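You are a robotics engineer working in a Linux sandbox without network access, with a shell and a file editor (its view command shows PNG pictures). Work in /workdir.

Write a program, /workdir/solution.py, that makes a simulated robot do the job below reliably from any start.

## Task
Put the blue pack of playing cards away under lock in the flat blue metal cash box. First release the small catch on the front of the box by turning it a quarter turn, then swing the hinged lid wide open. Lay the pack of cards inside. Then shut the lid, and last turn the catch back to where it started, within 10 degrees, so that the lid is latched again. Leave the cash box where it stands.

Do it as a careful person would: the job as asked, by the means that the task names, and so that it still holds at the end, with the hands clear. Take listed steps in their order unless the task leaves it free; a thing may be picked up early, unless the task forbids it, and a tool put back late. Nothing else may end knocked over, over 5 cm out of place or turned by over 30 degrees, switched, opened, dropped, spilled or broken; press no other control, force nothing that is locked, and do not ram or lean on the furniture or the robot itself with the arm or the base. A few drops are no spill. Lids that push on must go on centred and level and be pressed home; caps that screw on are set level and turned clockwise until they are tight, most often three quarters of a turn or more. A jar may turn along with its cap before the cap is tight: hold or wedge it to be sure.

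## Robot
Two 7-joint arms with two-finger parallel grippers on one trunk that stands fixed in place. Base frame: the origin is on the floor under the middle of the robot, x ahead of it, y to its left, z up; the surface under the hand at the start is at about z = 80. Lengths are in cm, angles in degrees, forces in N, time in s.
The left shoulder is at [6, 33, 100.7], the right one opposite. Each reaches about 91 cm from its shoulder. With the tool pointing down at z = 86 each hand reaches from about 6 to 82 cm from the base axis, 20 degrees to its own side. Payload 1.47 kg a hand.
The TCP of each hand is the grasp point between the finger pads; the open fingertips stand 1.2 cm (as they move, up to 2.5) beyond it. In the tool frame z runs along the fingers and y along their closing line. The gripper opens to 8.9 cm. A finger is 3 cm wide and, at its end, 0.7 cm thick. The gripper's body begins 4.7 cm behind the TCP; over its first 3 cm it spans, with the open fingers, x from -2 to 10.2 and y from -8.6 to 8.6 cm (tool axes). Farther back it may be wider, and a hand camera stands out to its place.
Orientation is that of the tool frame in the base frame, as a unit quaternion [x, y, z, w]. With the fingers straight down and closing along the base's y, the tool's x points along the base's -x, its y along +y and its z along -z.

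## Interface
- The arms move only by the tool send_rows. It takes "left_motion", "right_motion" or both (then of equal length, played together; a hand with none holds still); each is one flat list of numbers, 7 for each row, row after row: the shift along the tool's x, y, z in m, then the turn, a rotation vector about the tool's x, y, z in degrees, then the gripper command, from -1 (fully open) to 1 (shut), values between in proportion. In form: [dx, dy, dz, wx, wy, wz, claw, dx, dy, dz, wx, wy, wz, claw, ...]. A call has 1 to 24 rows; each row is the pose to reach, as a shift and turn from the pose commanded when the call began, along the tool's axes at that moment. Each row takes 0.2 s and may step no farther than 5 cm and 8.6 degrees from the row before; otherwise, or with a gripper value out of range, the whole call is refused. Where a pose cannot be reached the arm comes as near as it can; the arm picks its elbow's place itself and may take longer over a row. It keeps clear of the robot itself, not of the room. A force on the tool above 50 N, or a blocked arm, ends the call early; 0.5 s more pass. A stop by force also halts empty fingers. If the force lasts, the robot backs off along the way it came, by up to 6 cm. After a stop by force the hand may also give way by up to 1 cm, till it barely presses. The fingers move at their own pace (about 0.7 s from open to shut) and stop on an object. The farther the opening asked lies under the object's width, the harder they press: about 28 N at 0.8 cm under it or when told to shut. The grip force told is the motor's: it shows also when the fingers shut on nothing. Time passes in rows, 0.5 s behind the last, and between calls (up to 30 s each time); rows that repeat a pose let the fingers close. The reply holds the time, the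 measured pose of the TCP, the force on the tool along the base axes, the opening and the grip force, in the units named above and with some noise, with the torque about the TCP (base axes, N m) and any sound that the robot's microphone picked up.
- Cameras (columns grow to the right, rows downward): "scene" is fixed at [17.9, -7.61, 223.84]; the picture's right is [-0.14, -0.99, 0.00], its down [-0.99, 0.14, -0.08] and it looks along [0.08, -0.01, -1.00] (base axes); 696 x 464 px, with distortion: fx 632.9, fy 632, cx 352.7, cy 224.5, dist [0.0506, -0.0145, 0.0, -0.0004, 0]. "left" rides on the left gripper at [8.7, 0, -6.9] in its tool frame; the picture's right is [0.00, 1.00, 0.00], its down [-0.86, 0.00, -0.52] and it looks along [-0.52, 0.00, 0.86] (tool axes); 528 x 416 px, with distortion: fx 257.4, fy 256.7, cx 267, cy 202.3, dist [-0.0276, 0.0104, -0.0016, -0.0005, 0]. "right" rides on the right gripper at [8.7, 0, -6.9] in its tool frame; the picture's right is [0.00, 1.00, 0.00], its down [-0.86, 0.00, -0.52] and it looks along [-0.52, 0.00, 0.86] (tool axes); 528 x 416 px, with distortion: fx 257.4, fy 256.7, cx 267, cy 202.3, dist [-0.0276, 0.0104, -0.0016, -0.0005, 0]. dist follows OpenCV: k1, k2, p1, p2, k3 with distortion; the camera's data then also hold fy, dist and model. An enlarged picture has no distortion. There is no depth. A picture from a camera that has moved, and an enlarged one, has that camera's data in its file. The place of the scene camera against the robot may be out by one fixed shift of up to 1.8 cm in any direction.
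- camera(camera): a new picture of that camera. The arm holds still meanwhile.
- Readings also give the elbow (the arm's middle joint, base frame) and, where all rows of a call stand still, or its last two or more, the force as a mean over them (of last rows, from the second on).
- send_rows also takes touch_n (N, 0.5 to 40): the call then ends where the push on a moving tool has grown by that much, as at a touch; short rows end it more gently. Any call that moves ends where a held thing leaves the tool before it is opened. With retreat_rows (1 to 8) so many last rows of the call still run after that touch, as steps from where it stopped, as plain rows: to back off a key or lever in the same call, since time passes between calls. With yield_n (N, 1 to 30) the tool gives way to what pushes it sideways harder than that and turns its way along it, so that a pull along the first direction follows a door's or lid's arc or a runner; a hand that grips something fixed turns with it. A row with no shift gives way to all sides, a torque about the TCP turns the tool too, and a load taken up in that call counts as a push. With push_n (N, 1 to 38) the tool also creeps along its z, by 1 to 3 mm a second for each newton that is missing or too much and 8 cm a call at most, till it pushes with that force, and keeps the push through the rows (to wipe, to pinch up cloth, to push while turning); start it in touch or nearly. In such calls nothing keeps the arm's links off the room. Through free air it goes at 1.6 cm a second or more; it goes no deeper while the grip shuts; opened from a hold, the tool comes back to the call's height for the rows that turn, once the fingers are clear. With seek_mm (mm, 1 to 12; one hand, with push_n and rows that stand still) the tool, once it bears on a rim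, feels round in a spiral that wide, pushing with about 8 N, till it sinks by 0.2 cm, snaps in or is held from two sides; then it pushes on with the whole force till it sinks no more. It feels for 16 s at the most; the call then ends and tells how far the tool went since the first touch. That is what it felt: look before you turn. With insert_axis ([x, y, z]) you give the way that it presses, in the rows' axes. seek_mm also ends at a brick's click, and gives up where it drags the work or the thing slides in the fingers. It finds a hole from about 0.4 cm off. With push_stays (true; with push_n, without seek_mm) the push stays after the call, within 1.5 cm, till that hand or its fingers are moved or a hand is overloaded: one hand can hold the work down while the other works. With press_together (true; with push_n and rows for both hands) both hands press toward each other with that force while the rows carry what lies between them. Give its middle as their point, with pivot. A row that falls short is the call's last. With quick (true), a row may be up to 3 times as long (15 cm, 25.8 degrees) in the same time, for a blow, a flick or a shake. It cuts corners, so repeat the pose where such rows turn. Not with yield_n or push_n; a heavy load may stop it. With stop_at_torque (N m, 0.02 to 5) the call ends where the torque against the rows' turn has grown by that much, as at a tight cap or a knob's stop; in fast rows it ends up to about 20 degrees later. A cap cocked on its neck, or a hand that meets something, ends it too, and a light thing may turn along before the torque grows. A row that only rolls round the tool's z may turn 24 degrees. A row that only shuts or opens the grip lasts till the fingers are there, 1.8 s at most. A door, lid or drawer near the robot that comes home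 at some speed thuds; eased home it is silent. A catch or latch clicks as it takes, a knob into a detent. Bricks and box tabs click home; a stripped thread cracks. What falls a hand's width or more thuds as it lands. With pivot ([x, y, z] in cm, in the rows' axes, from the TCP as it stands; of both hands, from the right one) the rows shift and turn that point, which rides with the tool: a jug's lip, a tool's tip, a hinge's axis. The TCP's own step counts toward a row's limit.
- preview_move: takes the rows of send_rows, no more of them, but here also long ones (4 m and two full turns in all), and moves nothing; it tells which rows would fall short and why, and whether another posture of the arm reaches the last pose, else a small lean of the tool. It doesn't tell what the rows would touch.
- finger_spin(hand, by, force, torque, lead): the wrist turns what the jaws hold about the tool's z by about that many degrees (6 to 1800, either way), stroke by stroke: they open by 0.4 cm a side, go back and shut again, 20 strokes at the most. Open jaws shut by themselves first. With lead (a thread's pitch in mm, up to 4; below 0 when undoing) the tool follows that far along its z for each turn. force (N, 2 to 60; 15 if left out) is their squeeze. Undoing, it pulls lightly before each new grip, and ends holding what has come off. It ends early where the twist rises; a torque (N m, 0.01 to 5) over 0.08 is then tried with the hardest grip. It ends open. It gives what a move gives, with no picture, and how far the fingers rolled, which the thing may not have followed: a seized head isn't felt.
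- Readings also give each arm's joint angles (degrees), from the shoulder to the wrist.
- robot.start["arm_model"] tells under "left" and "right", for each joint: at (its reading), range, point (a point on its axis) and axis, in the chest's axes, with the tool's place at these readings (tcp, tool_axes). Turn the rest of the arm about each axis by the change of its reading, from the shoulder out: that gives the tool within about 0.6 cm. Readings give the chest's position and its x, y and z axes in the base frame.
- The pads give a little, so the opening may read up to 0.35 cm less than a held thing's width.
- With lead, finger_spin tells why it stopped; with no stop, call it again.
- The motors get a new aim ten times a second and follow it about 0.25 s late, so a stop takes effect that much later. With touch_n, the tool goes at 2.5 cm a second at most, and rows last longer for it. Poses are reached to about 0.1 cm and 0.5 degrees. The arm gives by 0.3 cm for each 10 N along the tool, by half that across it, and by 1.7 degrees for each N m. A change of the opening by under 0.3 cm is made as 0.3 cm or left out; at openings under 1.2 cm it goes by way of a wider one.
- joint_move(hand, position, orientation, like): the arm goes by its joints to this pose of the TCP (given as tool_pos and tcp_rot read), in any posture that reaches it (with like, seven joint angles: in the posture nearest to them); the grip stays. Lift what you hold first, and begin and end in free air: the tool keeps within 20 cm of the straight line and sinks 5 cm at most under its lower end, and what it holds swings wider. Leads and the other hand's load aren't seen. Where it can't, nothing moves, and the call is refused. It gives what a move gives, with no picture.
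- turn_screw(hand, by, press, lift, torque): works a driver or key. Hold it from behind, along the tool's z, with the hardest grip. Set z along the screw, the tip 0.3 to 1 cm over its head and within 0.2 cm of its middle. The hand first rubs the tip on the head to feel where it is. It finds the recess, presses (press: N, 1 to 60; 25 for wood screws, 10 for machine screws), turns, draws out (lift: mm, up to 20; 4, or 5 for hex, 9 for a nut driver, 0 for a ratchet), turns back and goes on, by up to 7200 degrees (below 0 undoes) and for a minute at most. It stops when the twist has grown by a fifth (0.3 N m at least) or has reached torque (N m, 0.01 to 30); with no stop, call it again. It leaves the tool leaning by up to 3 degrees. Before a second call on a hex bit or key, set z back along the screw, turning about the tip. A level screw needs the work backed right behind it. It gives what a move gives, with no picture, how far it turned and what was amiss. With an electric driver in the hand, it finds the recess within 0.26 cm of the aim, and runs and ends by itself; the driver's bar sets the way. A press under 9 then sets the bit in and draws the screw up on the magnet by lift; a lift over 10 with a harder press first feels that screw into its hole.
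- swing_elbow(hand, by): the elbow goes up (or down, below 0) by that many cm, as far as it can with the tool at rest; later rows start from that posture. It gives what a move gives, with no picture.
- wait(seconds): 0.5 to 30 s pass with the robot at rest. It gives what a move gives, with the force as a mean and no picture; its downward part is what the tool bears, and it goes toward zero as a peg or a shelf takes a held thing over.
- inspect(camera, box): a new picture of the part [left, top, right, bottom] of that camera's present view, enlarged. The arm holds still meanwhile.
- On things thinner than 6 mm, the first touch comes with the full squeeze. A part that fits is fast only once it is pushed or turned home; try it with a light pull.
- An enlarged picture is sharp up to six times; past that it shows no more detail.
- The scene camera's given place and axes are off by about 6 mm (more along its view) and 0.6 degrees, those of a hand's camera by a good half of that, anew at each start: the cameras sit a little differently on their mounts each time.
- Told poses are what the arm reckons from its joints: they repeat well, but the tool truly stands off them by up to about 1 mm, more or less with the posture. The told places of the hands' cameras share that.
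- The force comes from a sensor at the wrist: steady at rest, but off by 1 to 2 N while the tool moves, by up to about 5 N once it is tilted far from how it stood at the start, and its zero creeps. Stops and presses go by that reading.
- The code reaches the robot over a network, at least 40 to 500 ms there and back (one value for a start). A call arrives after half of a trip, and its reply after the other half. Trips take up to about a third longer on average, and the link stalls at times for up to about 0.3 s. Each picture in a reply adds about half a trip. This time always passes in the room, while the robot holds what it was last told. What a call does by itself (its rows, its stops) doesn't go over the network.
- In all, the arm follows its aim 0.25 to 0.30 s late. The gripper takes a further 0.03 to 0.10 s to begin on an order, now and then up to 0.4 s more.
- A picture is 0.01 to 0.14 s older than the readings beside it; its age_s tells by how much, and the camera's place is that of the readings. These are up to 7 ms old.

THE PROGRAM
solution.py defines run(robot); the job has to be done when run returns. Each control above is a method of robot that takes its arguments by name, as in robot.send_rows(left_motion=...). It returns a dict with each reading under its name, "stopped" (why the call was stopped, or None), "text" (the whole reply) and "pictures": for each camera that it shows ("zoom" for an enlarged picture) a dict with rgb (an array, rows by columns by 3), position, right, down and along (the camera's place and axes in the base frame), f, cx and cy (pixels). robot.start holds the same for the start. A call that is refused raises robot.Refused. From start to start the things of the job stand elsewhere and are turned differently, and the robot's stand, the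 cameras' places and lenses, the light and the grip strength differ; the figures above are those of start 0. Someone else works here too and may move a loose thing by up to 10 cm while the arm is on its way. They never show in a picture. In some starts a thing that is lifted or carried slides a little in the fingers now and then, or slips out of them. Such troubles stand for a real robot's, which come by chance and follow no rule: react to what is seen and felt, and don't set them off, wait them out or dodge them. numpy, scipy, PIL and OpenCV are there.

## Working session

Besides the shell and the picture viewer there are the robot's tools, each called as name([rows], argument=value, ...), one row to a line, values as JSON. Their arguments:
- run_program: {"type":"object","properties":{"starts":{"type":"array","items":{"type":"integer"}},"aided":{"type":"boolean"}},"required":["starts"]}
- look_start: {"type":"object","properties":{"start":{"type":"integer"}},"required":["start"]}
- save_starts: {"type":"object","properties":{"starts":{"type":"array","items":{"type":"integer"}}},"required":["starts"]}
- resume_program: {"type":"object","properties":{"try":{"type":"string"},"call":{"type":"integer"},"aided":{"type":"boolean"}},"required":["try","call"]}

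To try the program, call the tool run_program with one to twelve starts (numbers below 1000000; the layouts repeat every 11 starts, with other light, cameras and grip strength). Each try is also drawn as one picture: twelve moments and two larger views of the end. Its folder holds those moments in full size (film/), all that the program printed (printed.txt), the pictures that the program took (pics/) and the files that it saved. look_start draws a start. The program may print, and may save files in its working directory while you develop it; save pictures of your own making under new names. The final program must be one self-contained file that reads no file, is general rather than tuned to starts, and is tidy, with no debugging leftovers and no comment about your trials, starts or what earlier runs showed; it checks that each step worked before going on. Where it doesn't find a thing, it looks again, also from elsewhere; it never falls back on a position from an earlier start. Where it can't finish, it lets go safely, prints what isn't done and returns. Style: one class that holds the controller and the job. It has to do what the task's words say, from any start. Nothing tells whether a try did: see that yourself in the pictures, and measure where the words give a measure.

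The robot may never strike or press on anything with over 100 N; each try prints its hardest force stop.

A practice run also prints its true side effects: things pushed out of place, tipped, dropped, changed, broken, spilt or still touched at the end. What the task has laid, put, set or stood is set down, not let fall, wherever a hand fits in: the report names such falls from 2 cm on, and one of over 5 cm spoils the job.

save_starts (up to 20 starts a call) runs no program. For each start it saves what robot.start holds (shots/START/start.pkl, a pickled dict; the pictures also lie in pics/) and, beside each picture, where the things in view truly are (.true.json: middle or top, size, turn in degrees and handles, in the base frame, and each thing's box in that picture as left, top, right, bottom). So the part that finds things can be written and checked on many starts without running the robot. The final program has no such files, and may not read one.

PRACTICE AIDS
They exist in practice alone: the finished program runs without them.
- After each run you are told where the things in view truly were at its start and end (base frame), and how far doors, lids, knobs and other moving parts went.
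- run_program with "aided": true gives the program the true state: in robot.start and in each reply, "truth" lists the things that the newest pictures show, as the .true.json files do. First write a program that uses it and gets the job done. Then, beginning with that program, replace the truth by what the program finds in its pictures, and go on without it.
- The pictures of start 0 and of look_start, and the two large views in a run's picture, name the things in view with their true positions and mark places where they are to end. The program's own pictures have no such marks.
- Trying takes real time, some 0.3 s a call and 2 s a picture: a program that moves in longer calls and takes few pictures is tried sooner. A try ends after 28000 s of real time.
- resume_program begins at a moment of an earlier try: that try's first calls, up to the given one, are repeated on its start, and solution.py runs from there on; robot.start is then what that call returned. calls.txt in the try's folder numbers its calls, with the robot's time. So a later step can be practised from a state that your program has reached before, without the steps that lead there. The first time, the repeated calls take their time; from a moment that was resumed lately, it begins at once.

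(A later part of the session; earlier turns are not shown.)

View /workdir/runs/035_start100/film.png

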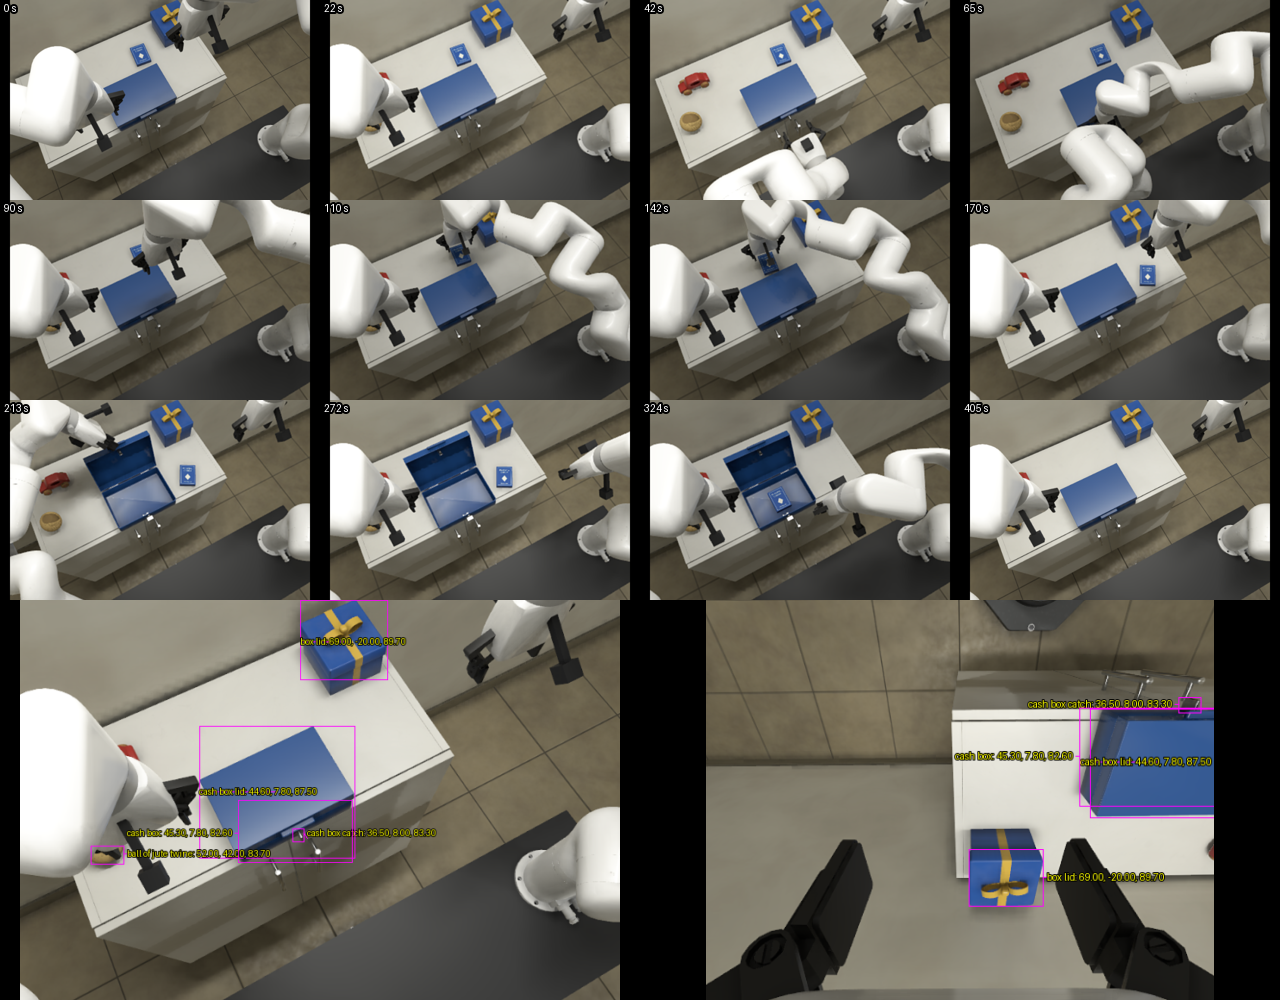

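```bash
cd /workdir && sed -n 140,620p solution.py
```

```text
    strength = np.sqrt(np.square(change).sum(axis=(0, 3)))
    return strength / (strength + 0.3)


def pack_print(x, y):
    """How white the pack's front is: a border line, a diamond and three lines of text."""
    white = (np.abs(np.maximum(np.abs(x) - 2.81, np.abs(y) - 4.14)) < 0.08) * 1.0
    white += np.abs(x) / 1.2 + np.abs(y + 1.13) / 1.5 < 1
    for middle, height, width, ink in ((1.84, 0.7, 3.3, 0.5), (2.87, 0.7, 4.3, 0.5), (-3.4, 0.45, 3.2, 0.4)):
        white += ink * ((np.abs(y - middle) < height / 2) & (np.abs(x) < width / 2))
    return white.astype(np.float32)


def plain_side(width, length):
    """The pattern of edges that a plain side with these half extents shows."""
    return lambda x, y: (np.abs(np.maximum(np.abs(x) - width, np.abs(y) - length)) < 0.2).astype(np.float32)


# A face of the pack: the pack's pose under it, what to look at in a picture, the pattern and its half
# extents; then the matches that are worth a closer look, that prove a find and that do in the hand's shade.
Face = namedtuple("Face", "pack feature pattern width length rough good shaded")
FRONT = Face(np.eye(4), whiteness, pack_print, 3.12, 4.42, 0.55, 0.7, 0.65)
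BACK = Face(np.eye(4), edginess, plain_side(3.3, 4.6), 3.6, 4.9, 0.74, 0.8, 0.42)
SPINE = Face(shift(0.95, 0, -3.3) @ turn("y", 90), edginess, plain_side(0.95, 4.6), 1.4, 5.8, 0.6, 0.62, 0.42)


def improve(errors, state, guess, spread, weights, tolerance):
    """One robust Gauss-Newton step with a prior; gives the new state and the errors' slopes."""
    base = errors(state)
    slopes = np.column_stack([(errors(state + step) - base) / 0.05 for step in 0.05 * np.eye(len(state))])
    prior, change = 1 / np.square(spread), np.zeros(len(state))
    for _ in range(8):
        trust = weights / (1 + np.square((base + slopes @ change) / tolerance))
        change = -np.linalg.solve(slopes.T @ (slopes * trust[:, None]) + np.diag(prior),
                                  slopes.T @ (trust * base) + prior * (state - guess))
    return state + change, slopes


class CashBoxJob:
    """The arms' controller, the perception and the steps of the job."""

    def __init__(self, robot):
        self.robot = robot
        self.readings = dict(robot.start)
        self.aim = {hand: self.pose(hand) for hand in SIDE}
        self.opening = dict.fromkeys(SIDE, FULL_GAP)
        self.rest_posture = {hand: list(robot.start[f"{hand}_joint angles"]) for hand in SIDE}
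        self.mount = {hand: np.zeros(6) for hand in SIDE}
        self.white = {}
        self.box = np.array([0, 0, TABLE_HEIGHT - BODY[2, 0], 0, 0])  # x, y, z, yaw, lid angle
        self.table_top = BODY[:2]  # its x and y ranges in the box frame; the wall stands at its back
        self.obstacles = np.zeros(MAP.shape[:2])
        self.face = FRONT  # the face of the pack that lies uppermost
        self.todo = ["release the catch", "open the lid and lay the pack inside",
                     "shut the lid", "turn the catch back"]

    # ------------------------------------------------------------------ moving

    def pose(self, hand):
        pose = shift(*self.readings[f"{hand}_tool_pos"])
        pose[:3, :3] = Rotation.from_quat(self.readings[f"{hand}_tcp_rot"]).as_matrix()
        return pose

    def gap(self, hand):
        return self.readings[f"{hand}_finger_gap"]

    def force(self, hand):
        return np.array(self.readings[f"{hand}_wrist_force"])

    @staticmethod
    def heading(hand, pose):
        """The yaw of a downward hand, counted within the range that its wrist can roll."""
        yaw = SIDE[hand] * np.degrees(np.arctan2(-pose[0, 1], pose[1, 1]))
        return SIDE[hand] * ((yaw + 45) % 360 - 45)

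    def line(self, hand, start, end, step=4.0):
        """Poses from start to end, a row apart; a downward hand rolls the way its wrist allows."""
        downward = max(start[2, 2], end[2, 2]) < -0.5
        yaw = self.heading(hand, end) - self.heading(hand, start) if downward else 0
        tilt = rotation_vector(between(start, turn("z", -yaw) @ end))
        travel = end[:3, 3] - start[:3, 3]
        count = int(max(np.linalg.norm(travel) / step, (abs(yaw) + np.linalg.norm(tilt)) / 7)) + 1
        poses = []
        for part in np.arange(1, count + 1) / count:
            pose = turn("z", part * yaw) @ start @ screw([0, 0, 0, *(part * tilt)])
            pose[:3, 3] = start[:3, 3] + part * travel
            poses.append(pose)
        return poses

    def lines(self, hand, stations, step=4.0):
        return [pose for leg in zip(stations, stations[1:]) for pose in self.line(hand, *leg, step)]

    def rows(self, hand, poses):
        claw = 1 - 2 * self.opening[hand] / FULL_GAP
        moves = [between(self.aim[hand], pose) for pose in poses]
        return {f"{hand}_motion": [float(value) for move in moves
                                   for value in (*move[:3, 3] / 100, *rotation_vector(move), claw)]}

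    def follow(self, hand, poses, **guards):
        """Runs the hand through the poses; tells whether it got to the last one."""
        for first in range(0, len(poses), 24):
            part = poses[first:first + 24]
            reply = self.robot.send_rows(**self.rows(hand, part), **guards)
            self.readings.update(reply)
            miss = between(self.pose(hand), part[-1])
            short = "out of reach" in reply["text"] and (
                np.linalg.norm(miss[:3, 3]) > 0.3 or np.linalg.norm(rotation_vector(miss)) > 2)
            if reply["stopped"] or short:
                self.aim[hand] = self.pose(hand)
                return False
            self.aim[hand] = part[-1]
        return True

    def move(self, hand, *stations, step=4.0, **guards):
        """Moves through free air, in straight lines."""
        arrived = self.follow(hand, self.lines(hand, [self.aim[hand], *stations], step), **guards)
        self.aim[hand] = self.pose(hand)
        return arrived

    def ease_to(self, hand, pose):
        """Moves slowly and stops at a touch; tells whether the hand got to the pose all the same."""
        self.move(hand, pose, step=0.4, touch_n=3.5)
        return np.linalg.norm(between(self.aim[hand], pose)[:3, 3]) < 0.3

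    def in_reach(self, hand, poses):
        picks = np.unique(np.linspace(0, len(poses) - 1, 24).round().astype(int))
        reply = self.robot.preview_move(**self.rows(hand, [poses[index] for index in picks]))
        return "every row is in reach" in reply["text"]

    def grip(self, hand, opening):
        """Sets the fingers; gives the gap that they come to."""
        self.opening[hand] = opening
        self.follow(hand, [self.aim[hand]] * 2)
        return self.gap(hand)

    def take_posture(self, hand, pose, posture):
        """Goes to the pose by the joints, so that the arm gets there in a known posture."""
        try:
            reply = self.robot.joint_move(
                hand=hand, position=pose[:3, 3].tolist(), like=posture,
                orientation=Rotation.from_matrix(pose[:3, :3]).as_quat().tolist())
        except self.robot.Refused:
            return self.move(hand, pose)
        self.readings.update(reply)
        self.aim[hand] = self.pose(hand)
        return not reply["stopped"]

    def park(self, hand):
        """Takes the hand up and to its own side, from where its camera overlooks the table."""
        rest = shift(36, 28 * SIDE[hand], TABLE_HEIGHT + 36) @ turn("y", 180)
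        here = self.aim[hand]
        if np.linalg.norm(between(here, rest)[:3, 3]) < 1:
            return
        self.move(hand, shift(*rest[:3, 3] - here[:3, 3]) @ here)
        self.take_posture(hand, rest, self.rest_posture[hand])
        self.grip(hand, FULL_GAP)

    # ------------------------------------------------------------------ seeing

    def look(self, hand):
        """A picture with the white of the table evened out, and NaN where the hand hides the view."""
        picture = self.robot.camera(camera=hand)["pictures"][hand]
        rgb = np.asarray(picture["rgb"], np.float32)
        light = rgb.sum(axis=2)
        white = self.white.setdefault(hand, np.median(rgb[light >= np.percentile(light, 80)], axis=0))
        told = shift(*picture["position"])
        told[:3, :3] = np.column_stack([picture["right"], picture["down"], picture["along"]])
        view = dict(picture, hand=hand, told=told, rgb=rgb * 200 / white)
        own = [transform(self.pose(hand), corners(block)) for block in [PALM, *finger_blocks(self.gap(hand))]]
        view["rgb"][self.covered(view, own, 5)] = np.nan
        return view

    def look_at(self, hand, target, heading, pitch, distance):
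        """A picture of the target, from as near to the wanted viewpoint as the arm gets."""
        pose = (shift(*target) @ turn("z", heading) @ turn("y", 90 + pitch)
                @ shift(*(-CAMERA_PLACE - distance * GAZE)))
        self.move(hand, pose, pose)
        return self.look(hand)

    def overview(self):
        for hand in SIDE:
            self.park(hand)
        return [self.look(hand) for hand in SIDE]

    def searches(self):
        """Sets of pictures of the table: from the parked hands first, then from elsewhere."""
        yield self.overview()
        for hand in (RIGHT, LEFT):
            for x, y, heading, pitch in ((48, 0, 0, 90), (64, 8, -40, 72), (45, 35, 0, 90), (66, 32, 0, 72)):
                target = [x, y * SIDE[hand], TABLE_HEIGHT]
                yield [self.look_at(hand, target, heading * SIDE[hand], pitch, 44)]
            self.park(hand)

    def camera(self, view, mount=None):
        """The camera's pose: the told one, corrected for how it sits on its mount."""
        return view["told"] @ screw(self.mount[view["hand"]] if mount is None else mount)

    @staticmethod
    def sight(camera, points):
        """Where points lie in an ideal picture of focal length 1."""
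        local = transform(np.linalg.inv(camera), points)
        return local[..., :2] / np.maximum(local[..., 2:], 0.1)

    @staticmethod
    def pixels(view, sights):
        k1, k2, p1, p2, k3 = view.get("dist", np.zeros(5))
        x, y = sights[..., 0], sights[..., 1]
        square = np.minimum(x * x + y * y, 2.0)
        radial = 1 + square * (k1 + square * (k2 + square * k3))
        return np.stack([
            view["cx"] + view["f"] * (x * radial + 2 * p1 * x * y + p2 * (square + 2 * x * x)),
            view["cy"] + view.get("fy", view["f"]) * (y * radial + 2 * p2 * x * y + p1 * (square + 2 * y * y)),
        ], axis=-1)

    @staticmethod
    def sample(image, pixels):
        """The image's values at the pixels; NaN outside it."""
        places = pixels.reshape(len(pixels), -1, 2).clip(-1e4, 1e4).astype(np.float32)
        values = cv2.remap(image, places, None, cv2.INTER_LINEAR, borderValue=(np.nan,) * 3)
        return values.reshape(pixels.shape[:-1] + image.shape[2:])

    def project(self, view, points):
        return self.pixels(view, self.sight(self.camera(view), points))

    def colours(self, view, points):
        return self.sample(view["rgb"], self.project(view, points))

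    def covered(self, view, parts, margin):
        """The pixels that convex parts cover, with so many more all round."""
        mask = np.zeros(view["rgb"].shape[:2], np.uint8)
        for part in parts:
            hull = cv2.convexHull(self.project(view, part).clip(-1e4, 1e4).round().astype(np.int32))
            cv2.fillConvexPoly(mask, hull, 1)
        return cv2.dilate(mask, disc(margin)) > 0

    # ------------------------------------------------------------------ the cash box

    @property
    def table(self):
        return self.box[2] + BODY[2, 0]

    @property
    def lid_angle(self):
        return self.box[4]

    @property
    def is_open(self):
        return self.lid_angle > LID_OPEN / 2

    def box_frame(self, box=None):
        x, y, z, yaw, _ = self.box if box is None else box
        return shift(x, y, z) @ turn("z", yaw)

    def lid_frame(self, angle, box=None):
        return self.box_frame(box) @ shift(*HINGE) @ turn("y", angle) @ shift(*-HINGE)

    def box_corners(self, box):
        """The corners of body, lid and lip, eight each."""
        lid = self.lid_frame(box[4], box)
        return np.array([transform(self.box_frame(box), corners(BODY)),
                         transform(lid, corners(LID)), transform(lid, corners(LIP))])

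    def outline(self, view, camera, parts):
        """Points of the box's outline, as blends of its corners, and their outward directions."""
        sights = self.sight(camera, parts)
        hulls = [cv2.convexHull(part.astype(np.float32), returnPoints=False)[:, 0] for part in sights]
        blends, normals, sides = [], [], []
        for index, hull in enumerate(hulls):
            starts, edges = sights[index, hull], sights[index, np.roll(hull, -1)] - sights[index, hull]
            lengths = np.linalg.norm(edges, axis=1)
            outward = edges[:, ::-1] * [1, -1] / lengths[:, None]
            sides.append((outward, np.sum(starts * outward, axis=1)))
            for first, second, length, normal in zip(hull, np.roll(hull, -1), lengths, outward):
                count = min(int(length * view["f"] / 4), 150)
                blend = np.zeros((count,) + parts.shape[:2])
                blend[:, index, second] = (np.arange(count) + 0.5) / max(count, 1)
                blend[:, index, first] = 1 - blend[:, index, second]
                blends.append(blend)
                normals.append(np.tile(normal, (count, 1)))
        blends, normals = np.concatenate(blends), np.concatenate(normals)
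        points = np.tensordot(blends, parts, 2)
        beyond = self.sight(camera, points) + normals * 1.5 / view["f"]
        free = np.all([(beyond @ outward.T > offset).any(axis=1) for outward, offset in sides], axis=0)
        if camera[2, 3] < self.table + 1.5:  # the table's edge hides the foot of the box
            free &= points[:, 2] > self.table + 0.3
        return blends[free], normals[free]

    def trace_outline(self, view, camera, parts, reach):
        """Looks across the expected outline, `reach` pixels each way, for where the blue ends."""
        blends, normals = self.outline(view, camera, parts)
        if not len(blends):
            return blends, normals, np.zeros((0, 2)), np.zeros(0, bool)
        expected = self.pixels(view, self.sight(camera, np.tensordot(blends, parts, 2)))
        offsets = np.arange(-reach - 3, reach + 3.1, 0.5)
        across = expected[:, None] + offsets[:, None] * normals[:, None]
        along = (normals[:, ::-1] * [1, -1])[:, None]
        profile = np.mean([self.sample(view["rgb"], across + side * along) for side in (-1, 0, 1)], axis=0)
        inner, outer = profile[:, 1:-11], profile[:, 11:-1]
        contrast = np.linalg.norm(profile[:, 7:-3] - profile[:, 3:-7], axis=2)
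        before, here, after = contrast[:, :-2], contrast[:, 1:-1], contrast[:, 2:]
        drop = blueness(inner) - blueness(outer)
        edge = (here >= before) & (here >= after) & (drop > 0.12) & (blueness(outer) < 0.15)
        score = np.where(edge & (outer.max(axis=2) > 38), here * drop, 0)
        best = np.arange(len(score)), score.argmax(axis=1)
        found = score[best] > 3
        peak = 0.25 * (after - before)[best] / np.maximum((2 * here - before - after)[best], 1e-6)
        seen = expected + np.where(found, offsets[best[1] + 6] + peak, 0)[:, None] * normals
        visible = found | (outer[:, 2 * reach].max(axis=1) > 38)  # neither hidden nor against the dark
        return blends[visible], normals[visible], seen[visible], found[visible]

    def fit_box(self, views, box, spread, mount_spread=MOUNT_FIXED):
        """Fits the box, and the cameras' mounts if they are left free, to its outline in the views.

        The result is kept only if enough of the outline bears out each number with a wide spread.
        """
        def cameras(state):
            mounts = {LEFT: state[5:11], RIGHT: state[11:]}
            return [self.camera(view, mounts[view["hand"]]) for view in views]

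        def errors(state):
            parts, misses = self.box_corners(state[:5]), []
            for view, camera, (blends, normals, seen, _) in zip(views, cameras(state), traces):
                expected = self.pixels(view, self.sight(camera, np.tensordot(blends, parts, 2)))
                misses.append(np.sum((expected - seen) * normals, axis=1))
            return np.concatenate(misses)

        state = guess = np.concatenate([box, self.mount[LEFT], self.mount[RIGHT]])
        for reach in (18, 12, 8, 5, 3, 2, 2):
            traces = [self.trace_outline(view, camera, self.box_corners(state[:5]), reach)
                      for view, camera in zip(views, cameras(state))]
            found = np.concatenate([trace[3] for trace in traces])
            if found.sum() < 20:
                return False
            state, slopes = improve(errors, state, guess, np.concatenate([spread, mount_spread, mount_spread]),
                                    found / 4, max(reach / 4, 0.5))
        bearing = np.square(slopes[:, np.flatnonzero(np.greater_equal(spread, 1))])
        support = bearing[found & (np.abs(errors(state)) < 1.5)].sum(axis=0) / bearing.sum(axis=0)
        if support.min() < 0.3:
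            return False
        self.box = np.append(state[:4], np.clip(state[4], 0, LID_OPEN))
        self.mount = {LEFT: state[5:11], RIGHT: state[11:]}
        return True

    def spot_box(self, views):
        """The best guess at the box from pictures alone: a blue rectangle of its size, facing the robot."""
        top = self.box[2] + (BODY if self.is_open else LID)[2, 1]
        blue = np.fmin.reduce([blueness(self.colours(view, at_height(MAP, top))) for view in views])
        blue = np.nan_to_num(np.clip((blue - 0.14) / 0.06, -1, 1)).astype(np.float32)
        patch = at_height(np.stack(np.mgrid[-18:18.1:CELL, -18:18.1:CELL], axis=-1), 0)
        half = np.ptp(LID[:2], axis=1) / 2
        guesses = []
        for yaw in range(-40, 41, 4):
            outside = (np.abs(transform(turn("z", -yaw), patch)[..., :2]) - half).max(axis=-1)
            shape = (outside < 0) * 1.0 - ((outside > 0) & (outside < 3))
            score = cv2.filter2D(blue, -1, shape, borderType=cv2.BORDER_CONSTANT)
            x, y = MAP.reshape(-1, 2)[score.argmax()] - half[0] * turn("z", yaw)[:2, 0]
            guesses.append((score.max(), [x, y, self.box[2], yaw, self.lid_angle]))
        return np.array(max(guesses)[1])

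    def find_box(self, mount_spread=MOUNT_FIXED):
        for views in self.searches():
            if self.fit_box(views, self.spot_box(views), [3, 3, 0.05, 5, 0.5], mount_spread):
                return
        raise RuntimeError("the cash box was not found")

    def track_box(self, *views):
        """Corrects where the box stands; tells whether it is still about where it was."""
        return self.fit_box(views, self.box, [1, 1, 0.03, 0.25, 1e-3])

    def track_lid(self, hand, guess):
        """Measures the lid's angle in a new picture; tells whether it is near the guess."""
        return self.fit_box([self.look(hand)], np.append(self.box[:4], guess), [0.1, 0.1, 0.02, 0.1, 3])

    def survey(self):
        """Finds the box and looks at it from many sides, which also shows how the cameras sit."""
        for _ in range(TRIES):
            self.find_box(MOUNT_LOOSE)
            views = self.overview()
            top = transform(self.box_frame(), [BOX_MIDDLE, 0, LID[2, 1]])
            for hand in (RIGHT, LEFT):
                views += [self.look_at(hand, top, heading * SIDE[hand], pitch, 28)
                          for heading, pitch in ((90, 90), (45, 85), (0, 90), (0, 60))]
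                self.park(hand)
            box = np.array([*self.box[:2], TABLE_HEIGHT - BODY[2, 0], self.box[3], 0])
            self.mount = {hand: np.zeros(6) for hand in SIDE}
            if self.fit_box(views, box, [3, 3, 0.2, 5, 1e-3], MOUNT_LOOSE):
                back, left, right = (self.find_edge(views, heading) for heading in (0, 90, -90))
                self.table_top = np.array([(0, BOX_MIDDLE + back), (-right, left)])
                return
        raise RuntimeError("the cash box could not be measured")

    def find_edge(self, views, heading):
        """How far the table goes from the box's middle: to the sharpest straight fall in brightness."""
        plane = np.stack(np.mgrid[15:60:CELL, -9:20], axis=-1) * [1, -1 if heading > 0 else 1]
        frame = self.box_frame() @ shift(BOX_MIDDLE) @ turn("z", heading)
        points = transform(frame, at_height(plane, BODY[2, 0]))
        light = np.log(np.hstack([self.colours(view, points).mean(axis=-1) for view in views]) + 5)
        fall = np.ma.median(np.ma.masked_invalid(light[:-2] - light[2:]), axis=1).filled(0)
        return plane[fall.argmax() if fall.max() > 0.05 else -1, 0, 0] - CELL

    # ------------------------------------------------------------------ the pack

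    def supports(self):
        """What the pack may lie on: the table, and the lid or slopes on the rim; each a frame and x, y ranges."""
        table = (shift(z=BODY[2, 0]), self.table_top)
        if self.face is SPINE:
            return [table]
        if not self.is_open:
            return [table, (shift(z=LID[2, 1]), LID[:2])]
        return [table] + [(shift(0, side, BODY[2, 1]) @ turn("x", slope), [BODY[0], (-4, 4)])
                          for side in BODY[1] for slope in (-62, -38, 38, 62)]

    def spot_pack(self, views):
        """Seeks the pack's face wherever it may lie; gives the best match and the pose."""
        cell, fine, border = 0.25, 4, 6
        height = np.ptp(transform(self.face.pack, corners(PACK))[:, 2])
        layers = []
        for view, (frame, ranges) in itertools.product(views, self.supports()):
            frame = self.box_frame() @ frame @ shift(z=height)
            grid = np.stack(np.mgrid[[slice(low - border, high + border, cell) for low, high in ranges]], axis=-1)
            rgb = self.colours(view, transform(frame, at_height(grid, 0)))
            blue = ndimage.uniform_filter((blueness(rgb) > 0.05) * 1.0, round(1.6 * self.face.width / cell))
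            likely = within(grid, ranges) & (blue > 0.6)
            if likely.any():
                layers.append((frame, grid.reshape(-1, 2), np.nan_to_num(self.face.feature(rgb, cell)), likely))
        patch = at_height(np.stack(np.mgrid[-99.5:100, -99.5:100], axis=-1) * cell / fine, 0)
        best = (0, np.eye(4))
        for yaw in range(0, 360, 8):
            x, y, _ = np.moveaxis(transform(turn("z", -yaw), patch), -1, 0)
            area = ((np.abs(x) < self.face.width) & (np.abs(y) < self.face.length))[fine // 2::fine, fine // 2::fine]
            shape = cv2.GaussianBlur(self.face.pattern(x, y), (0, 0), 2.5)
            shape = cv2.resize(shape, area.shape, interpolation=cv2.INTER_AREA)
            shape = (shape - shape[area].mean()) * area / shape[area].std() / area.sum()
            for frame, spots, image, likely in layers:
                mean, square = (cv2.filter2D(values, -1, area / area.sum()) for values in (image, image * image))
                match = likely * cv2.filter2D(image, -1, shape) / np.sqrt(np.abs(square - mean * mean) + 0.03 ** 2)
                if match.max() > best[0]:
                    best = (match.max(), frame @ shift(*spots[match.argmax()]) @ turn("z", yaw))
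        return best

    def fit_pack(self, pose, views, spread):
        """Fits the pack's pose to the look of its face; gives the pose and how well each view matches."""
        cell = 0.08
        _, feature, pattern, width, length, *_ = self.face
        grid = at_height(np.stack(np.mgrid[-width:width + 0.01:cell, -length:length + 0.01:cell], axis=-1), 0)
        units = np.array([1, 1, 1, 10, 10, 10])

        def plain(image):
            ground = np.ma.filled(np.ma.median(np.ma.masked_invalid(image[::4, ::4])), 0)
            image = cv2.GaussianBlur(np.nan_to_num(image - ground), (0, 0), blur / cell)[::2, ::2].ravel()
            return (image - image.mean()) / np.hypot(image.std(), 0.01)

        def seen(state):
            points = transform(pose @ screw(state * units), grid)
            return np.array([plain(feature(self.colours(view, points), cell)) for view in views])

        state = guess = np.zeros(6)
        for blur in (0.5, 0.5, 0.5, 0.35, 0.35, 0.25, 0.25, 0.15, 0.15, 0.15):
            model = plain(pattern(grid[..., 0], grid[..., 1]))
            state, _ = improve(lambda trial: (seen(trial) - model).ravel(), state, guess, spread / units, 0.05, 1.0)
        return pose @ screw(state * units), seen(state) @ model / len(model)

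    def check_pack(self, hand, pose, spread):
        """The pack's pose by a new picture, or None if it is no longer near the given one."""
        pose, (match,) = self.fit_pack(pose, [self.look(hand)], spread)
        return pose if match > self.face.shaded else None

    def measure_pack(self, views):
        """The pack's pose, if its face shows well in the last view and in one more; else None."""
        _, pose = self.spot_pack(views)
        fits = [self.fit_pack(pose, [view], ANYHOW) for view in views]
        clear = [view for view, (_, (match,)) in zip(views, fits) if match > self.face.good]
        if len(clear) < 2 or clear[-1] is not views[-1]:
            return None
        pose, matches = self.fit_pack(max(fits, key=lambda fit: fit[1][0])[0], clear, ANYHOW)
        if self.face is SPINE or pose[2, 2] > np.cos(np.radians(6)):
            pose = levelled(pose)
        return pose @ self.face.pack if matches.min() > self.face.good else None

    def find_pack(self):
        """Finds the pack and maps what stands around it; gives the hand to take it with and its pose."""
```

```bash
cd /workdir && sed -n 620,1103p solution.py
```

```text
        """Finds the pack and maps what stands around it; gives the hand to take it with and its pose."""
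        tries = ((views, face) for faces in ((FRONT, BACK), (SPINE,)) for views in self.searches() for face in faces)
        for views, self.face in tries:
            match, pose = self.spot_pack(views)
            if match < self.face.rough:
                continue
            hand = LEFT if pose[1, 3] > max(self.box[1], 0) + 6 else RIGHT
            self.park(LEFT if hand == RIGHT else RIGHT)
            x, y, _ = transform(pose, [0, 0, 20])  # a leaning pack is looked at from the side that it faces
            close = [self.look_at(hand, [x, y + aside * SIDE[hand], self.table], 0, 70, 44) for aside in (12, -10)]
            close.append(self.look_at(hand, [min(x, 56), y, self.table], 0, 88, 38))
            pose = self.measure_pack(close)
            if pose is not None:
                self.track_box(*views, *close)
                self.map_obstacles(views + close, pose)
                return hand, pose
        raise RuntimeError("the pack of cards was not found")

    def lies_within(self, pack, ranges):
        """Whether all of the pack lies within the given ranges of the box frame."""
        points = transform(between(self.box_frame(), pack), corners(PACK))
        return bool(within(points[:, :len(ranges)], ranges).all())

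    # ------------------------------------------------------------------ planning

    def map_obstacles(self, views, pack):
        """How high other things stand: as high as every view shows something coloured there."""
        known = [*self.box_corners(self.box), transform(pack, corners(PACK))]
        shapes = []
        for view in views:
            rgb = cv2.GaussianBlur(view["rgb"], (0, 0), 1)
            coloured = (np.ptp(rgb, axis=2) / (rgb.max(axis=2) + 20) > 0.33) | (blueness(rgb) > 0.12)
            shape = cv2.morphologyEx(coloured.astype(np.float32), cv2.MORPH_CLOSE, disc(5))
            shape[np.isnan(rgb[..., 0]) | self.covered(view, known, 3)] = np.nan
            shapes.append(shape)
        standing = np.ones(MAP.shape[:2], bool)
        self.obstacles = np.zeros(MAP.shape[:2])
        for height in range(1, 20):
            points = at_height(MAP, self.table + height)
            votes = np.array([self.sample(shape, self.project(view, points)) for view, shape in zip(views, shapes)])
            standing &= ~(votes < 0.5).any(axis=0) & ((votes >= 0.5).sum(axis=0) >= (2 if height == 1 else 1))
            self.obstacles[ndimage.binary_opening(standing, np.ones((3, 3)))] = self.table + height + 0.5

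    @staticmethod
    def cells(points):
        index = np.round((points[..., :2] - MAP[0, 0]) / CELL).astype(int).clip(0, np.subtract(MAP.shape[:2], 1))
        return index[..., 0], index[..., 1]

    def terrain(self, lid_angle, pack=None):
        """Height maps, grown by each of the margins; given the pack, without what it lies on."""
        heights = self.obstacles.copy()
        body = np.vstack([surface(BODY, 0.3, bottom=False, top=False), surface(LOCK, 0.3)])
        lid = np.vstack([surface(LID, 0.3, bottom=False), surface(LIP, 0.3), surface(HOOK, 0.3)])
        points = np.vstack([transform(self.box_frame(), body), transform(self.lid_frame(lid_angle), lid)])
        np.maximum.at(heights, self.cells(points), points[:, 2])
        depth = transform(np.linalg.inv(self.box_frame()), at_height(MAP, 0))[..., 0]
        heights[depth >= self.table_top[0, 1]] = np.inf
        if pack is not None:
            heights[heights < transform(pack, corners(PACK))[:, 2].min() + 1] = 0
        return [cv2.dilate(heights, disc(round(margin / CELL))) + margin for margin in MARGINS]

    def clearance(self, terrain, poses, shape):
        """The widest margin that the shape keeps at all the poses."""
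        points = np.vstack([transform(pose, shape) for pose in poses])
        cells = self.cells(points)
        return max([0.0] + [margin for margin, heights in zip(MARGINS, terrain)
                            if np.all(points[:, 2] > heights[cells])])

    @staticmethod
    def hand_shape(gap):
        """Points on the hand, in the tool frame."""
        blocks = [[(-3.8, 3.8), (-5.4, 5.4), (-16, -4.6)], [(-5, 5), (-5, 5), (-28, -16)],
                  [(3.8, 11), (-1.5, 1.5), (-12, -7)], [(-6, -3.8), (-1.6, 1.6), (-12, -8.3)]]
        return np.vstack([surface(block, 1.5) for block in blocks + finger_blocks(gap)])

    def route(self, hand, terrain, start, end, shape, lowest):
        """The lowest clear way that rises from start, goes across and comes to lie above end."""
        def raised(pose, z):
            return shift(z=z - transform(pose, shape)[:, 2].min()) @ pose

        beside = [transform(self.box_frame(), [x, SIDE[hand] * 22, 0]) for x in (BOX_MIDDLE, 3)]
        detours = [[]] + [[shift(*(spot - pose[:3, 3])) @ pose] for spot in beside for pose in (start, end)]
        for lift, detour in itertools.product(np.arange(lowest, 28, 2.0), detours):
            stations = [raised(pose, self.table + lift) for pose in (start, *detour, end)]
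            needed = np.clip(self.clearance(terrain, [stations[0], stations[-1]], shape), MARGINS[0], 1.5)
            if self.clearance(terrain, self.lines(hand, stations, 1.5), shape) >= needed:
                return stations
        return None

    def approach(self, hand, terrain, end):
        """A clear way within reach for the empty hand to come above the end pose and down to it, or None."""
        stations = self.route(hand, terrain, self.aim[hand], end, self.hand_shape(FULL_GAP), 16)
        if stations and self.in_reach(hand, self.lines(hand, [self.aim[hand], *stations, end])):
            return stations
        return None

    def strain(self, hand, pose):
        """A cost for how far the hand leans and how near its wrist comes to the end of its roll."""
        roll = SIDE[hand] * self.heading(hand, pose)
        slant = np.degrees(np.arccos(min(1.0, -pose[2, 2])))
        return 0.25 * slant + 0.02 * abs(roll) + 0.3 * max(0, -25 - roll, roll - 270)

    def grasps(self, hand, pack, terrain):
        """Clear ways to take the pack across its width, best first: cost, the tool's pose and the opening."""
        floor = transform(pack, corners(PACK))[:, 2].min()
        ranked = []
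        for opening in (FULL_GAP, LOOSE_GAP):
            shape = self.hand_shape(opening)
            for flip, lean, offset in itertools.product((0, 180), (0, 15, -15, -30, -42), (0, 1.3, -1.3, 2.5, -2.5)):
                sine, cosine = np.sin(np.radians(lean)), np.cos(np.radians(lean))
                rise = 1.96 * cosine + 1.5 * abs(sine) + 0.3 - PACK_THICKNESS
                pose = pack @ turn("z", 90 + flip) @ shift(offset + 1.2 * sine, 0, rise) @ turn("y", 180 + lean)
                lowest = transform(pose, shape[shape[:, 2] < -3])[:, 2].min()
                room = self.clearance(terrain, [pose], shape)
                if room and lowest > floor + 1.5 and pose[2, 2] < -0.6:
                    cost = 10 / room + self.strain(hand, pose) + 1.5 * abs(offset) + (opening < FULL_GAP)
                    ranked.append((cost, pose, opening))
        return sorted(ranked, key=itemgetter(0))

    def resting_places(self, hand, grasp, held, shape, terrains, inside):
        """Clear places for the held pack, best first, in the box or on the table beside it."""
        spots = [(BOX_MIDDLE, 0), (BOX_MIDDLE, 3)] if inside else [(BOX_MIDDLE, 21), (BOX_MIDDLE, 23), (12, 23)]
        height = BODY[2, 0] + PACK_THICKNESS + BOX_FLOOR * inside
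        ranked = []
        for (x, y), yaw in itertools.product(spots, range(0, 360, 15)):
            place = self.box_frame() @ shift(x, y * SIDE[hand], height) @ turn("z", yaw)
            pose = place @ np.linalg.inv(held)
            room = min(self.clearance(terrain, [pose], shape) for terrain in terrains)
            if room and self.lies_within(place, self.table_top):
                change = abs(self.heading(hand, pose) - self.heading(hand, grasp))
                ranked.append((20 / room + self.strain(hand, pose) + 0.02 * change + 0.1 * y, place))
        return [place for _, place in sorted(ranked, key=itemgetter(0))]

    def plan_carry(self, hand, pack, inside):
        """How to bring the pack into the open box, or aside to where the lid won't cover it; or None."""
        lid_angle = LID_OPEN if inside else self.lid_angle
        terrain = self.terrain(lid_angle)
        terrains = [terrain] if inside else [terrain, self.terrain(LID_OPEN)]
        for _, grasp, opening in self.grasps(hand, pack, self.terrain(lid_angle, pack))[:24]:
            held = between(grasp, pack)
            shape = np.vstack([self.hand_shape(LOOSE_GAP), transform(held, surface(PACK, 1.0))])
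            places = self.resting_places(hand, grasp, held, shape, terrains, inside)
            way_in = places and self.approach(hand, terrain, grasp)
            for place in places[:4] if way_in else []:
                end = place @ np.linalg.inv(held)
                way_out = self.route(hand, terrain, grasp, end, shape, 3)
                if way_out and self.in_reach(hand, self.lines(hand, [self.aim[hand], *way_in, grasp, *way_out, end])):
                    return Carry(way_in, opening, held, way_out, place)
        return None

    def plan_drag(self, hand, pack):
        """How to slide or tip the pack to where the fingers fit round it: way, first and last pose; or None."""
        terrain = self.terrain(self.lid_angle, pack)
        face, shape = surface([*PACK[:2], (0, 0)], 0.5), self.hand_shape(0)
        middle = transform(pack, PACK.mean(axis=1))
        top = middle + [0, 0, 0.5 / np.max(np.abs(pack[2, :3]) / np.ptp(PACK, axis=1))]
        flat = levelled(pack)
        flat[:3, 3] = *middle[:2], transform(pack, corners(PACK))[:, 2].min() + PACK_THICKNESS
        slides = []
        for length, heading in itertools.product((3, 5, 8), range(0, 360, 30)):
            slide = length * turn("z", heading)[:3, 0]
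            way = [shift(*part * slide) @ flat for part in (0.6, 0.8, 1)]
            if self.lies_within(way[-1], self.table_top) and self.clearance(terrain, way, face):
                askew = abs(np.cross(pack[:3, 2], slide / length)[2])  # from the way that a leaning pack would fall
                slides += [(cost + 0.5 * length + 0.2 * slide[0] + 20 * askew, slide)
                           for cost, _, _ in self.grasps(hand, way[-1], terrain)[:1]]
        for _, slide in sorted(slides, key=itemgetter(0))[:4]:
            ranked = []
            for yaw, lean in itertools.product(range(0, 360, 30), (0, 20, -20)):
                first = (shift(*top) @ turn("z", yaw) @ turn("y", 180 + lean)
                         @ shift(1.5 * np.sign(lean), 0, -SHUT_TIP))
                room = self.clearance(terrain, [shift(*part * slide) @ first for part in np.linspace(0, 1, 6)], shape)
                if room:
                    ranked.append((10 / room + self.strain(hand, first), first))
            for _, first in sorted(ranked, key=itemgetter(0))[:6]:
                way_in = self.approach(hand, terrain, first)
                if way_in:
                    return way_in, first, shift(*slide) @ first
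        return None

    # ------------------------------------------------------------------ handling the pack

    def holds_pack(self, hand):
        return abs(self.gap(hand) - PACK_WIDTH) < 0.6

    def rise(self, hand):
        """Takes an empty hand straight up, then back over all that stands on the table."""
        here = self.aim[hand]
        self.move(hand, shift(z=max(0, self.table + 16 - here[2, 3])) @ here)
        over = shift(min(here[0, 3], self.box[0] + 4), here[1, 3], self.table + 30) @ turn("y", 180)
        stations = self.route(hand, self.terrain(self.lid_angle), self.aim[hand], over, self.hand_shape(FULL_GAP), 14)
        self.move(hand, *(stations or []), over)
        self.grip(hand, FULL_GAP)

    def pick_up(self, hand, pack, plan):
        """Takes the pack in the fingers, looking on the way down whether it still lies there."""
        if not self.move(hand, *plan.way_in):
            return False
        self.grip(hand, plan.opening)
        grasp = pack @ np.linalg.inv(plan.held)
        for height in (7, 3):
            arrived = self.ease_to(hand, shift(z=height) @ grasp)
            seen = self.check_pack(hand, pack, AT_REST) if arrived else None
            if seen is None or np.linalg.norm(seen[:3, 3] - pack[:3, 3]) > 1:
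                return False
            grasp = seen @ np.linalg.inv(plan.held)
        if self.ease_to(hand, grasp):
            self.grip(hand, HOLD_GAP)
            if self.holds_pack(hand) and (  # the plain back shows too little between the fingers to be checked
                    self.face is BACK or self.check_pack(hand, self.pose(hand) @ plan.held, IN_HAND) is not None):
                return True
        self.grip(hand, plan.opening)
        return False

    def recheck_hold(self, hand, held):
        """Where the pack now sits in the fingers, or None if it has left them."""
        if not self.holds_pack(hand):
            return None
        seen = self.check_pack(hand, self.pose(hand) @ held, IN_HAND)
        if seen is None:
            return held
        slide = between(self.pose(hand) @ held, seen)
        has_slid = np.linalg.norm(slide[:3, 3]) > 0.7 or np.linalg.norm(rotation_vector(slide)) > 6
        return held @ slide if has_slid else held

    def set_down(self, hand):
        """Lowers the pack till it bears on something and lets go; tells whether it was held till then."""
        here = self.aim[hand]
        lowest = shift(z=self.table + 1.4 - here[2, 3]) @ here
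        for _ in range(TRIES):
            before = self.force(hand)[2]
            if not self.holds_pack(hand) or self.move(hand, lowest, step=0.2, touch_n=3):
                break
            if self.force(hand)[2] > before + 0.5 or self.aim[hand][2, 3] < self.table + 2.8:
                break
        was_held = self.holds_pack(hand)
        self.grip(hand, LOOSE_GAP)
        return was_held

    def carry(self, hand, plan):
        """Carries the held pack low to its place; tells whether it was set down rather than lost."""
        held = plan.held
        for station in plan.way_out:
            arrived = self.move(hand, station, step=1.5)
            held = self.recheck_hold(hand, held)
            if held is None or not arrived:
                break
        else:
            self.ease_to(hand, shift(z=0.8) @ plan.place @ np.linalg.inv(held))
        return self.set_down(hand)

    def drag(self, hand, way_in, first, last):
        """Slides the pack along under the tips of the shut fingers."""
        self.move(hand, *way_in)
        self.grip(hand, 0)
        near = self.ease_to(hand, shift(z=1.5) @ first)
        if near and not self.move(hand, shift(z=-0.7) @ first, step=0.2, touch_n=2.5):
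            self.move(hand, last @ np.linalg.inv(first) @ self.aim[hand], step=0.35, push_n=5)

    def stow_pack(self):
        """Opens the lid and lays the pack inside, first moving it to where it can be taken if need be."""
        laid, found_inside = False, 0
        for _ in range(5 * TRIES):
            hand, pack = self.find_pack()
            inside = self.is_open and self.lies_within(pack, INSIDE)
            found_inside += inside
            if inside and (laid or found_inside > TRIES):
                return
            on_lid = not self.is_open and pack[2, 3] > self.box[2] + LID[2, 1]
            plan = None if on_lid else self.plan_carry(hand, pack, inside=True)
            if plan and not self.is_open:
                self.swing_lid(LID_OPEN)
                continue
            if not plan and not inside:
                plan = self.plan_carry(hand, pack, inside=False)
            if plan:
                laid = self.pick_up(hand, pack, plan) and self.carry(hand, plan)
            elif slide := self.plan_drag(hand, pack):
                self.drag(hand, *slide)
            elif inside:
                return
            elif self.is_open:
                self.swing_lid(LID_AJAR)
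                continue
            self.rise(hand)
        raise RuntimeError("the pack could not be laid in the box")

    # ------------------------------------------------------------------ handling catch and lid

    def front_pose(self):
        return self.box_frame() @ shift(-6, 0, 12) @ turn("y", 138)

    def wing_pose(self, angle, back=0.0):
        """The left hand on the catch's wing, nearly level, with a corner of the fingers leading."""
        return (self.box_frame() @ turn("x", -angle) @ shift(-0.55, 0, 1.0) @ turn("y", 109)
                @ shift(1.5, 0, -2.5 - back))

    def lip_ends_pose(self, angle):
        """The right hand on the two ends of the lid's lip, from above."""
        return self.lid_frame(angle) @ shift(-0.25, 0, 3.1) @ turn("y", 172) @ shift(1.5, 0, -1.85)

    def lip_pose(self, angle, back=0.0):
        """The left hand round the lip; as the lid rises it leans to its shoulder as far as its reach needs."""
        def pose(lid_angle, lean, away):
            return (self.lid_frame(lid_angle) @ shift(-0.25 - away, 1.8, 3.9) @ turn("z", -lean)
                    @ turn("y", 90) @ turn("z", -90) @ shift(1.5, 0, -2.5))

        for lean in range(12, 66, 2):
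            shoulder = transform(np.linalg.inv(pose(LID_OPEN, lean, 3) @ shift(z=-24.7)), LEFT_SHOULDER)
            if np.hypot(shoulder[2], np.hypot(*shoulder[:2]) - 7.6) < 60:
                break
        return pose(angle, np.interp(angle, [50, LID_OPEN], [12, lean]), back)

    def over_lid_pose(self):
        return shift(-4, 8, 11) @ self.lip_pose(LID_OPEN)

    def come_to_front(self):
        """Brings the left hand before the box, in the posture for work on its front."""
        self.park(RIGHT)
        for _ in range(TRIES):
            self.take_posture(LEFT, self.front_pose(), FRONT_POSTURE)
            if self.track_box(self.look(LEFT)):
                return
            self.find_box()
        raise RuntimeError("the front of the cash box could not be seen")

    def leave_front(self):
        """Lets go of wing or lip and takes the left hand back and up."""
        self.grip(LEFT, 2.8)
        self.move(LEFT, shift(*-4 * self.box_frame()[:3, 0]) @ self.aim[LEFT])
        self.move(LEFT, self.front_pose())

    def hold_catch(self, angle):
        """Takes the catch's wing, which stands at the given angle, between the left fingers."""
        for _ in range(TRIES):
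            self.come_to_front()
            self.move(LEFT, self.wing_pose(CATCH_SHUT, 4))
            seen = self.track_box(self.look(LEFT))
            self.grip(LEFT, 3)
            self.move(LEFT, *(self.wing_pose(step, 4) for step in np.linspace(CATCH_SHUT, angle, 4)))
            if seen and self.ease_to(LEFT, self.wing_pose(angle)):
                if abs(self.grip(LEFT, 0) - WING_THICKNESS) < 0.3:
                    return
            self.leave_front()
        raise RuntimeError("the catch could not be gripped")

    def turn_catch(self, start, end):
        """Turns the catch and keeps hold of it; the flat wing in the shut fingers shows that it followed."""
        for _ in range(TRIES):
            self.hold_catch(start)
            self.follow(LEFT, [self.wing_pose(angle) for angle in np.linspace(start, end, 19)[1:]],
                        stop_at_torque=1.0)
            miss = between(self.wing_pose(CATCH_SHUT), self.pose(LEFT))
            start = np.linalg.norm(rotation_vector(miss))
            if abs(start - end) < 4 and abs(self.gap(LEFT) - WING_THICKNESS) < 0.3:
                return
            self.leave_front()
        raise RuntimeError("the catch does not turn")

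    def unsnap_lid(self):
        """While the left hand holds the box down by its catch, the right one lifts the lid out of its snap."""
        for _ in range(TRIES):
            self.move(RIGHT, shift(z=14) @ self.lip_ends_pose(0), shift(z=5) @ self.lip_ends_pose(0))
            if (self.track_box(self.look(RIGHT)) and self.move(RIGHT, shift(z=2.5) @ self.lip_ends_pose(0))
                    and self.ease_to(RIGHT, self.lip_ends_pose(0))
                    and abs(self.grip(RIGHT, 0) - np.ptp(LIP[1])) < 0.5):
                angle = 0
                for goal in (5, 7, 9):
                    lift = [self.lip_ends_pose(step) for step in np.arange(angle, goal + 0.1, 0.5)]
                    if not self.follow(RIGHT, lift, touch_n=25):
                        break
                    angle = goal
                    if abs(self.force(RIGHT)[2]) < 6:
                        break
                self.follow(RIGHT, self.line(RIGHT, self.aim[RIGHT], self.lip_ends_pose(LID_AJAR + 0.6), 0.2))
            self.grip(RIGHT, FULL_GAP)
            self.move(RIGHT, shift(z=6) @ self.lip_ends_pose(0))
            ajar = self.track_lid(RIGHT, LID_AJAR / 2) and self.lid_angle > LID_AJAR / 2
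            self.move(RIGHT, shift(z=16) @ self.lip_ends_pose(0))
            if ajar:
                self.park(RIGHT)
                self.leave_front()
                return
        raise RuntimeError("the lid does not come free")

    def come_to_lip(self, sweep):
        """Brings the left hand before the lip, in a posture from which it reaches the whole sweep."""
        if not self.is_open:
            self.come_to_front()
        else:
            if not self.track_box(*self.overview()):
                self.find_box()
                self.overview()
            for posture in LID_POSTURES:
                self.take_posture(LEFT, self.over_lid_pose(), posture)
                approach = self.line(LEFT, self.aim[LEFT], self.lip_pose(self.lid_angle, 4))
                if self.in_reach(LEFT, approach + [self.lip_pose(angle) for angle in sweep]):
                    break
        self.grip(LEFT, 2.6)
        return self.move(LEFT, self.lip_pose(self.lid_angle, 4)) and self.track_lid(LEFT, self.lid_angle)

    def swing_lid(self, goal):
        """Swings the lid by its lip: wide open, down to rest ajar, or right home."""
        for _ in range(TRIES):
            last = min(max(goal, LID_AJAR + 0.6), LID_OPEN - 0.5)
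            ready = self.come_to_lip(np.linspace(self.lid_angle, last, 20))
            if ready and goal > 0 and self.lid_angle < LID_AJAR / 2:
                self.move(LEFT, self.front_pose())
                self.hold_catch(CATCH_OPEN)
                self.unsnap_lid()
                continue
            if (ready and self.ease_to(LEFT, self.lip_pose(self.lid_angle))
                    and abs(self.grip(LEFT, 0) - np.ptp(LIP[2])) < 0.3):
                self.grip(LEFT, 1.3)  # the lip is caged, so that it can swivel between the fingers
                self.sweep_lid(last)
                if goal == 0 and self.lid_angle == last:
                    self.press_home()
            self.grip(LEFT, 2.6)
            self.move(LEFT, self.lip_pose(self.lid_angle, 4))
            seen = self.track_lid(LEFT, self.lid_angle)
            self.move(LEFT, self.over_lid_pose() if self.is_open else self.front_pose())
            if seen and abs(self.lid_angle - goal) < (5 if goal else LID_AJAR / 2):
                return
            if not seen:
                self.find_box()
        raise RuntimeError("the lid could not be swung " + ("open" if goal == LID_OPEN else "down"))

    def sweep_lid(self, goal):
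        """Leads the caged lip round the hinge, easing in and out; if the arm is held up, it leads it back."""
        start = self.lid_angle
        eased = (1 - np.cos(np.linspace(0, np.pi, 44))) / 2
        for end in (goal, start):
            for _ in range(2):
                poses = [self.lip_pose(angle) for angle in self.lid_angle + (end - self.lid_angle) * eased]
                if self.follow(LEFT, self.lines(LEFT, [self.aim[LEFT], *poses])):
                    self.box[4] = end
                    return
                angles = np.arange(0, LID_OPEN, 0.5)
                distances = [np.linalg.norm(self.lip_pose(angle)[:3, 3] - self.aim[LEFT][:3, 3]) for angle in angles]
                self.box[4] = angles[np.argmin(distances)]
                self.readings.update(self.robot.swing_elbow(hand=LEFT, by=15))

    def press_home(self):
        """Presses the lid down in small steps till it clicks or the hand bears on it firmly."""
        before = self.force(LEFT)[2]
        for angle in np.arange(2, -5, -0.5):
            self.follow(LEFT, [self.lip_pose(angle)] * 3)
            if "click" in self.readings["text"] or self.force(LEFT)[2] - before > 35:
                break
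        self.follow(LEFT, self.line(LEFT, self.aim[LEFT], self.lip_pose(0), 0.3))
        self.box[4] = 0

    # ------------------------------------------------------------------ the job

    def let_go(self):
        """Puts down what is held, opens the fingers and draws the hands back."""
        for hand in SIDE:
            if self.opening[hand] == HOLD_GAP:
                self.set_down(hand)
            self.grip(hand, min(FULL_GAP, self.gap(hand) + 2))
            self.ease_to(hand, self.aim[hand] @ shift(z=-5))

    def run(self):
        try:
            self.survey()
            self.turn_catch(CATCH_SHUT, CATCH_OPEN)
            self.todo.pop(0)
            self.unsnap_lid()
            self.stow_pack()
            self.todo.pop(0)
            self.swing_lid(0)
            self.todo.pop(0)
            self.turn_catch(CATCH_OPEN, CATCH_SHUT)
            self.todo.pop(0)
            self.leave_front()
            self.park(LEFT)
            print("The pack is locked away in the cash box.")
        except (RuntimeError, self.robot.Refused) as trouble:
            print(f"Stopped: {trouble}. Not done: {'; '.join(self.todo) or 'nothing'}.")
            self.let_go()


def run(robot):
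    CashBoxJob(robot).run()
```

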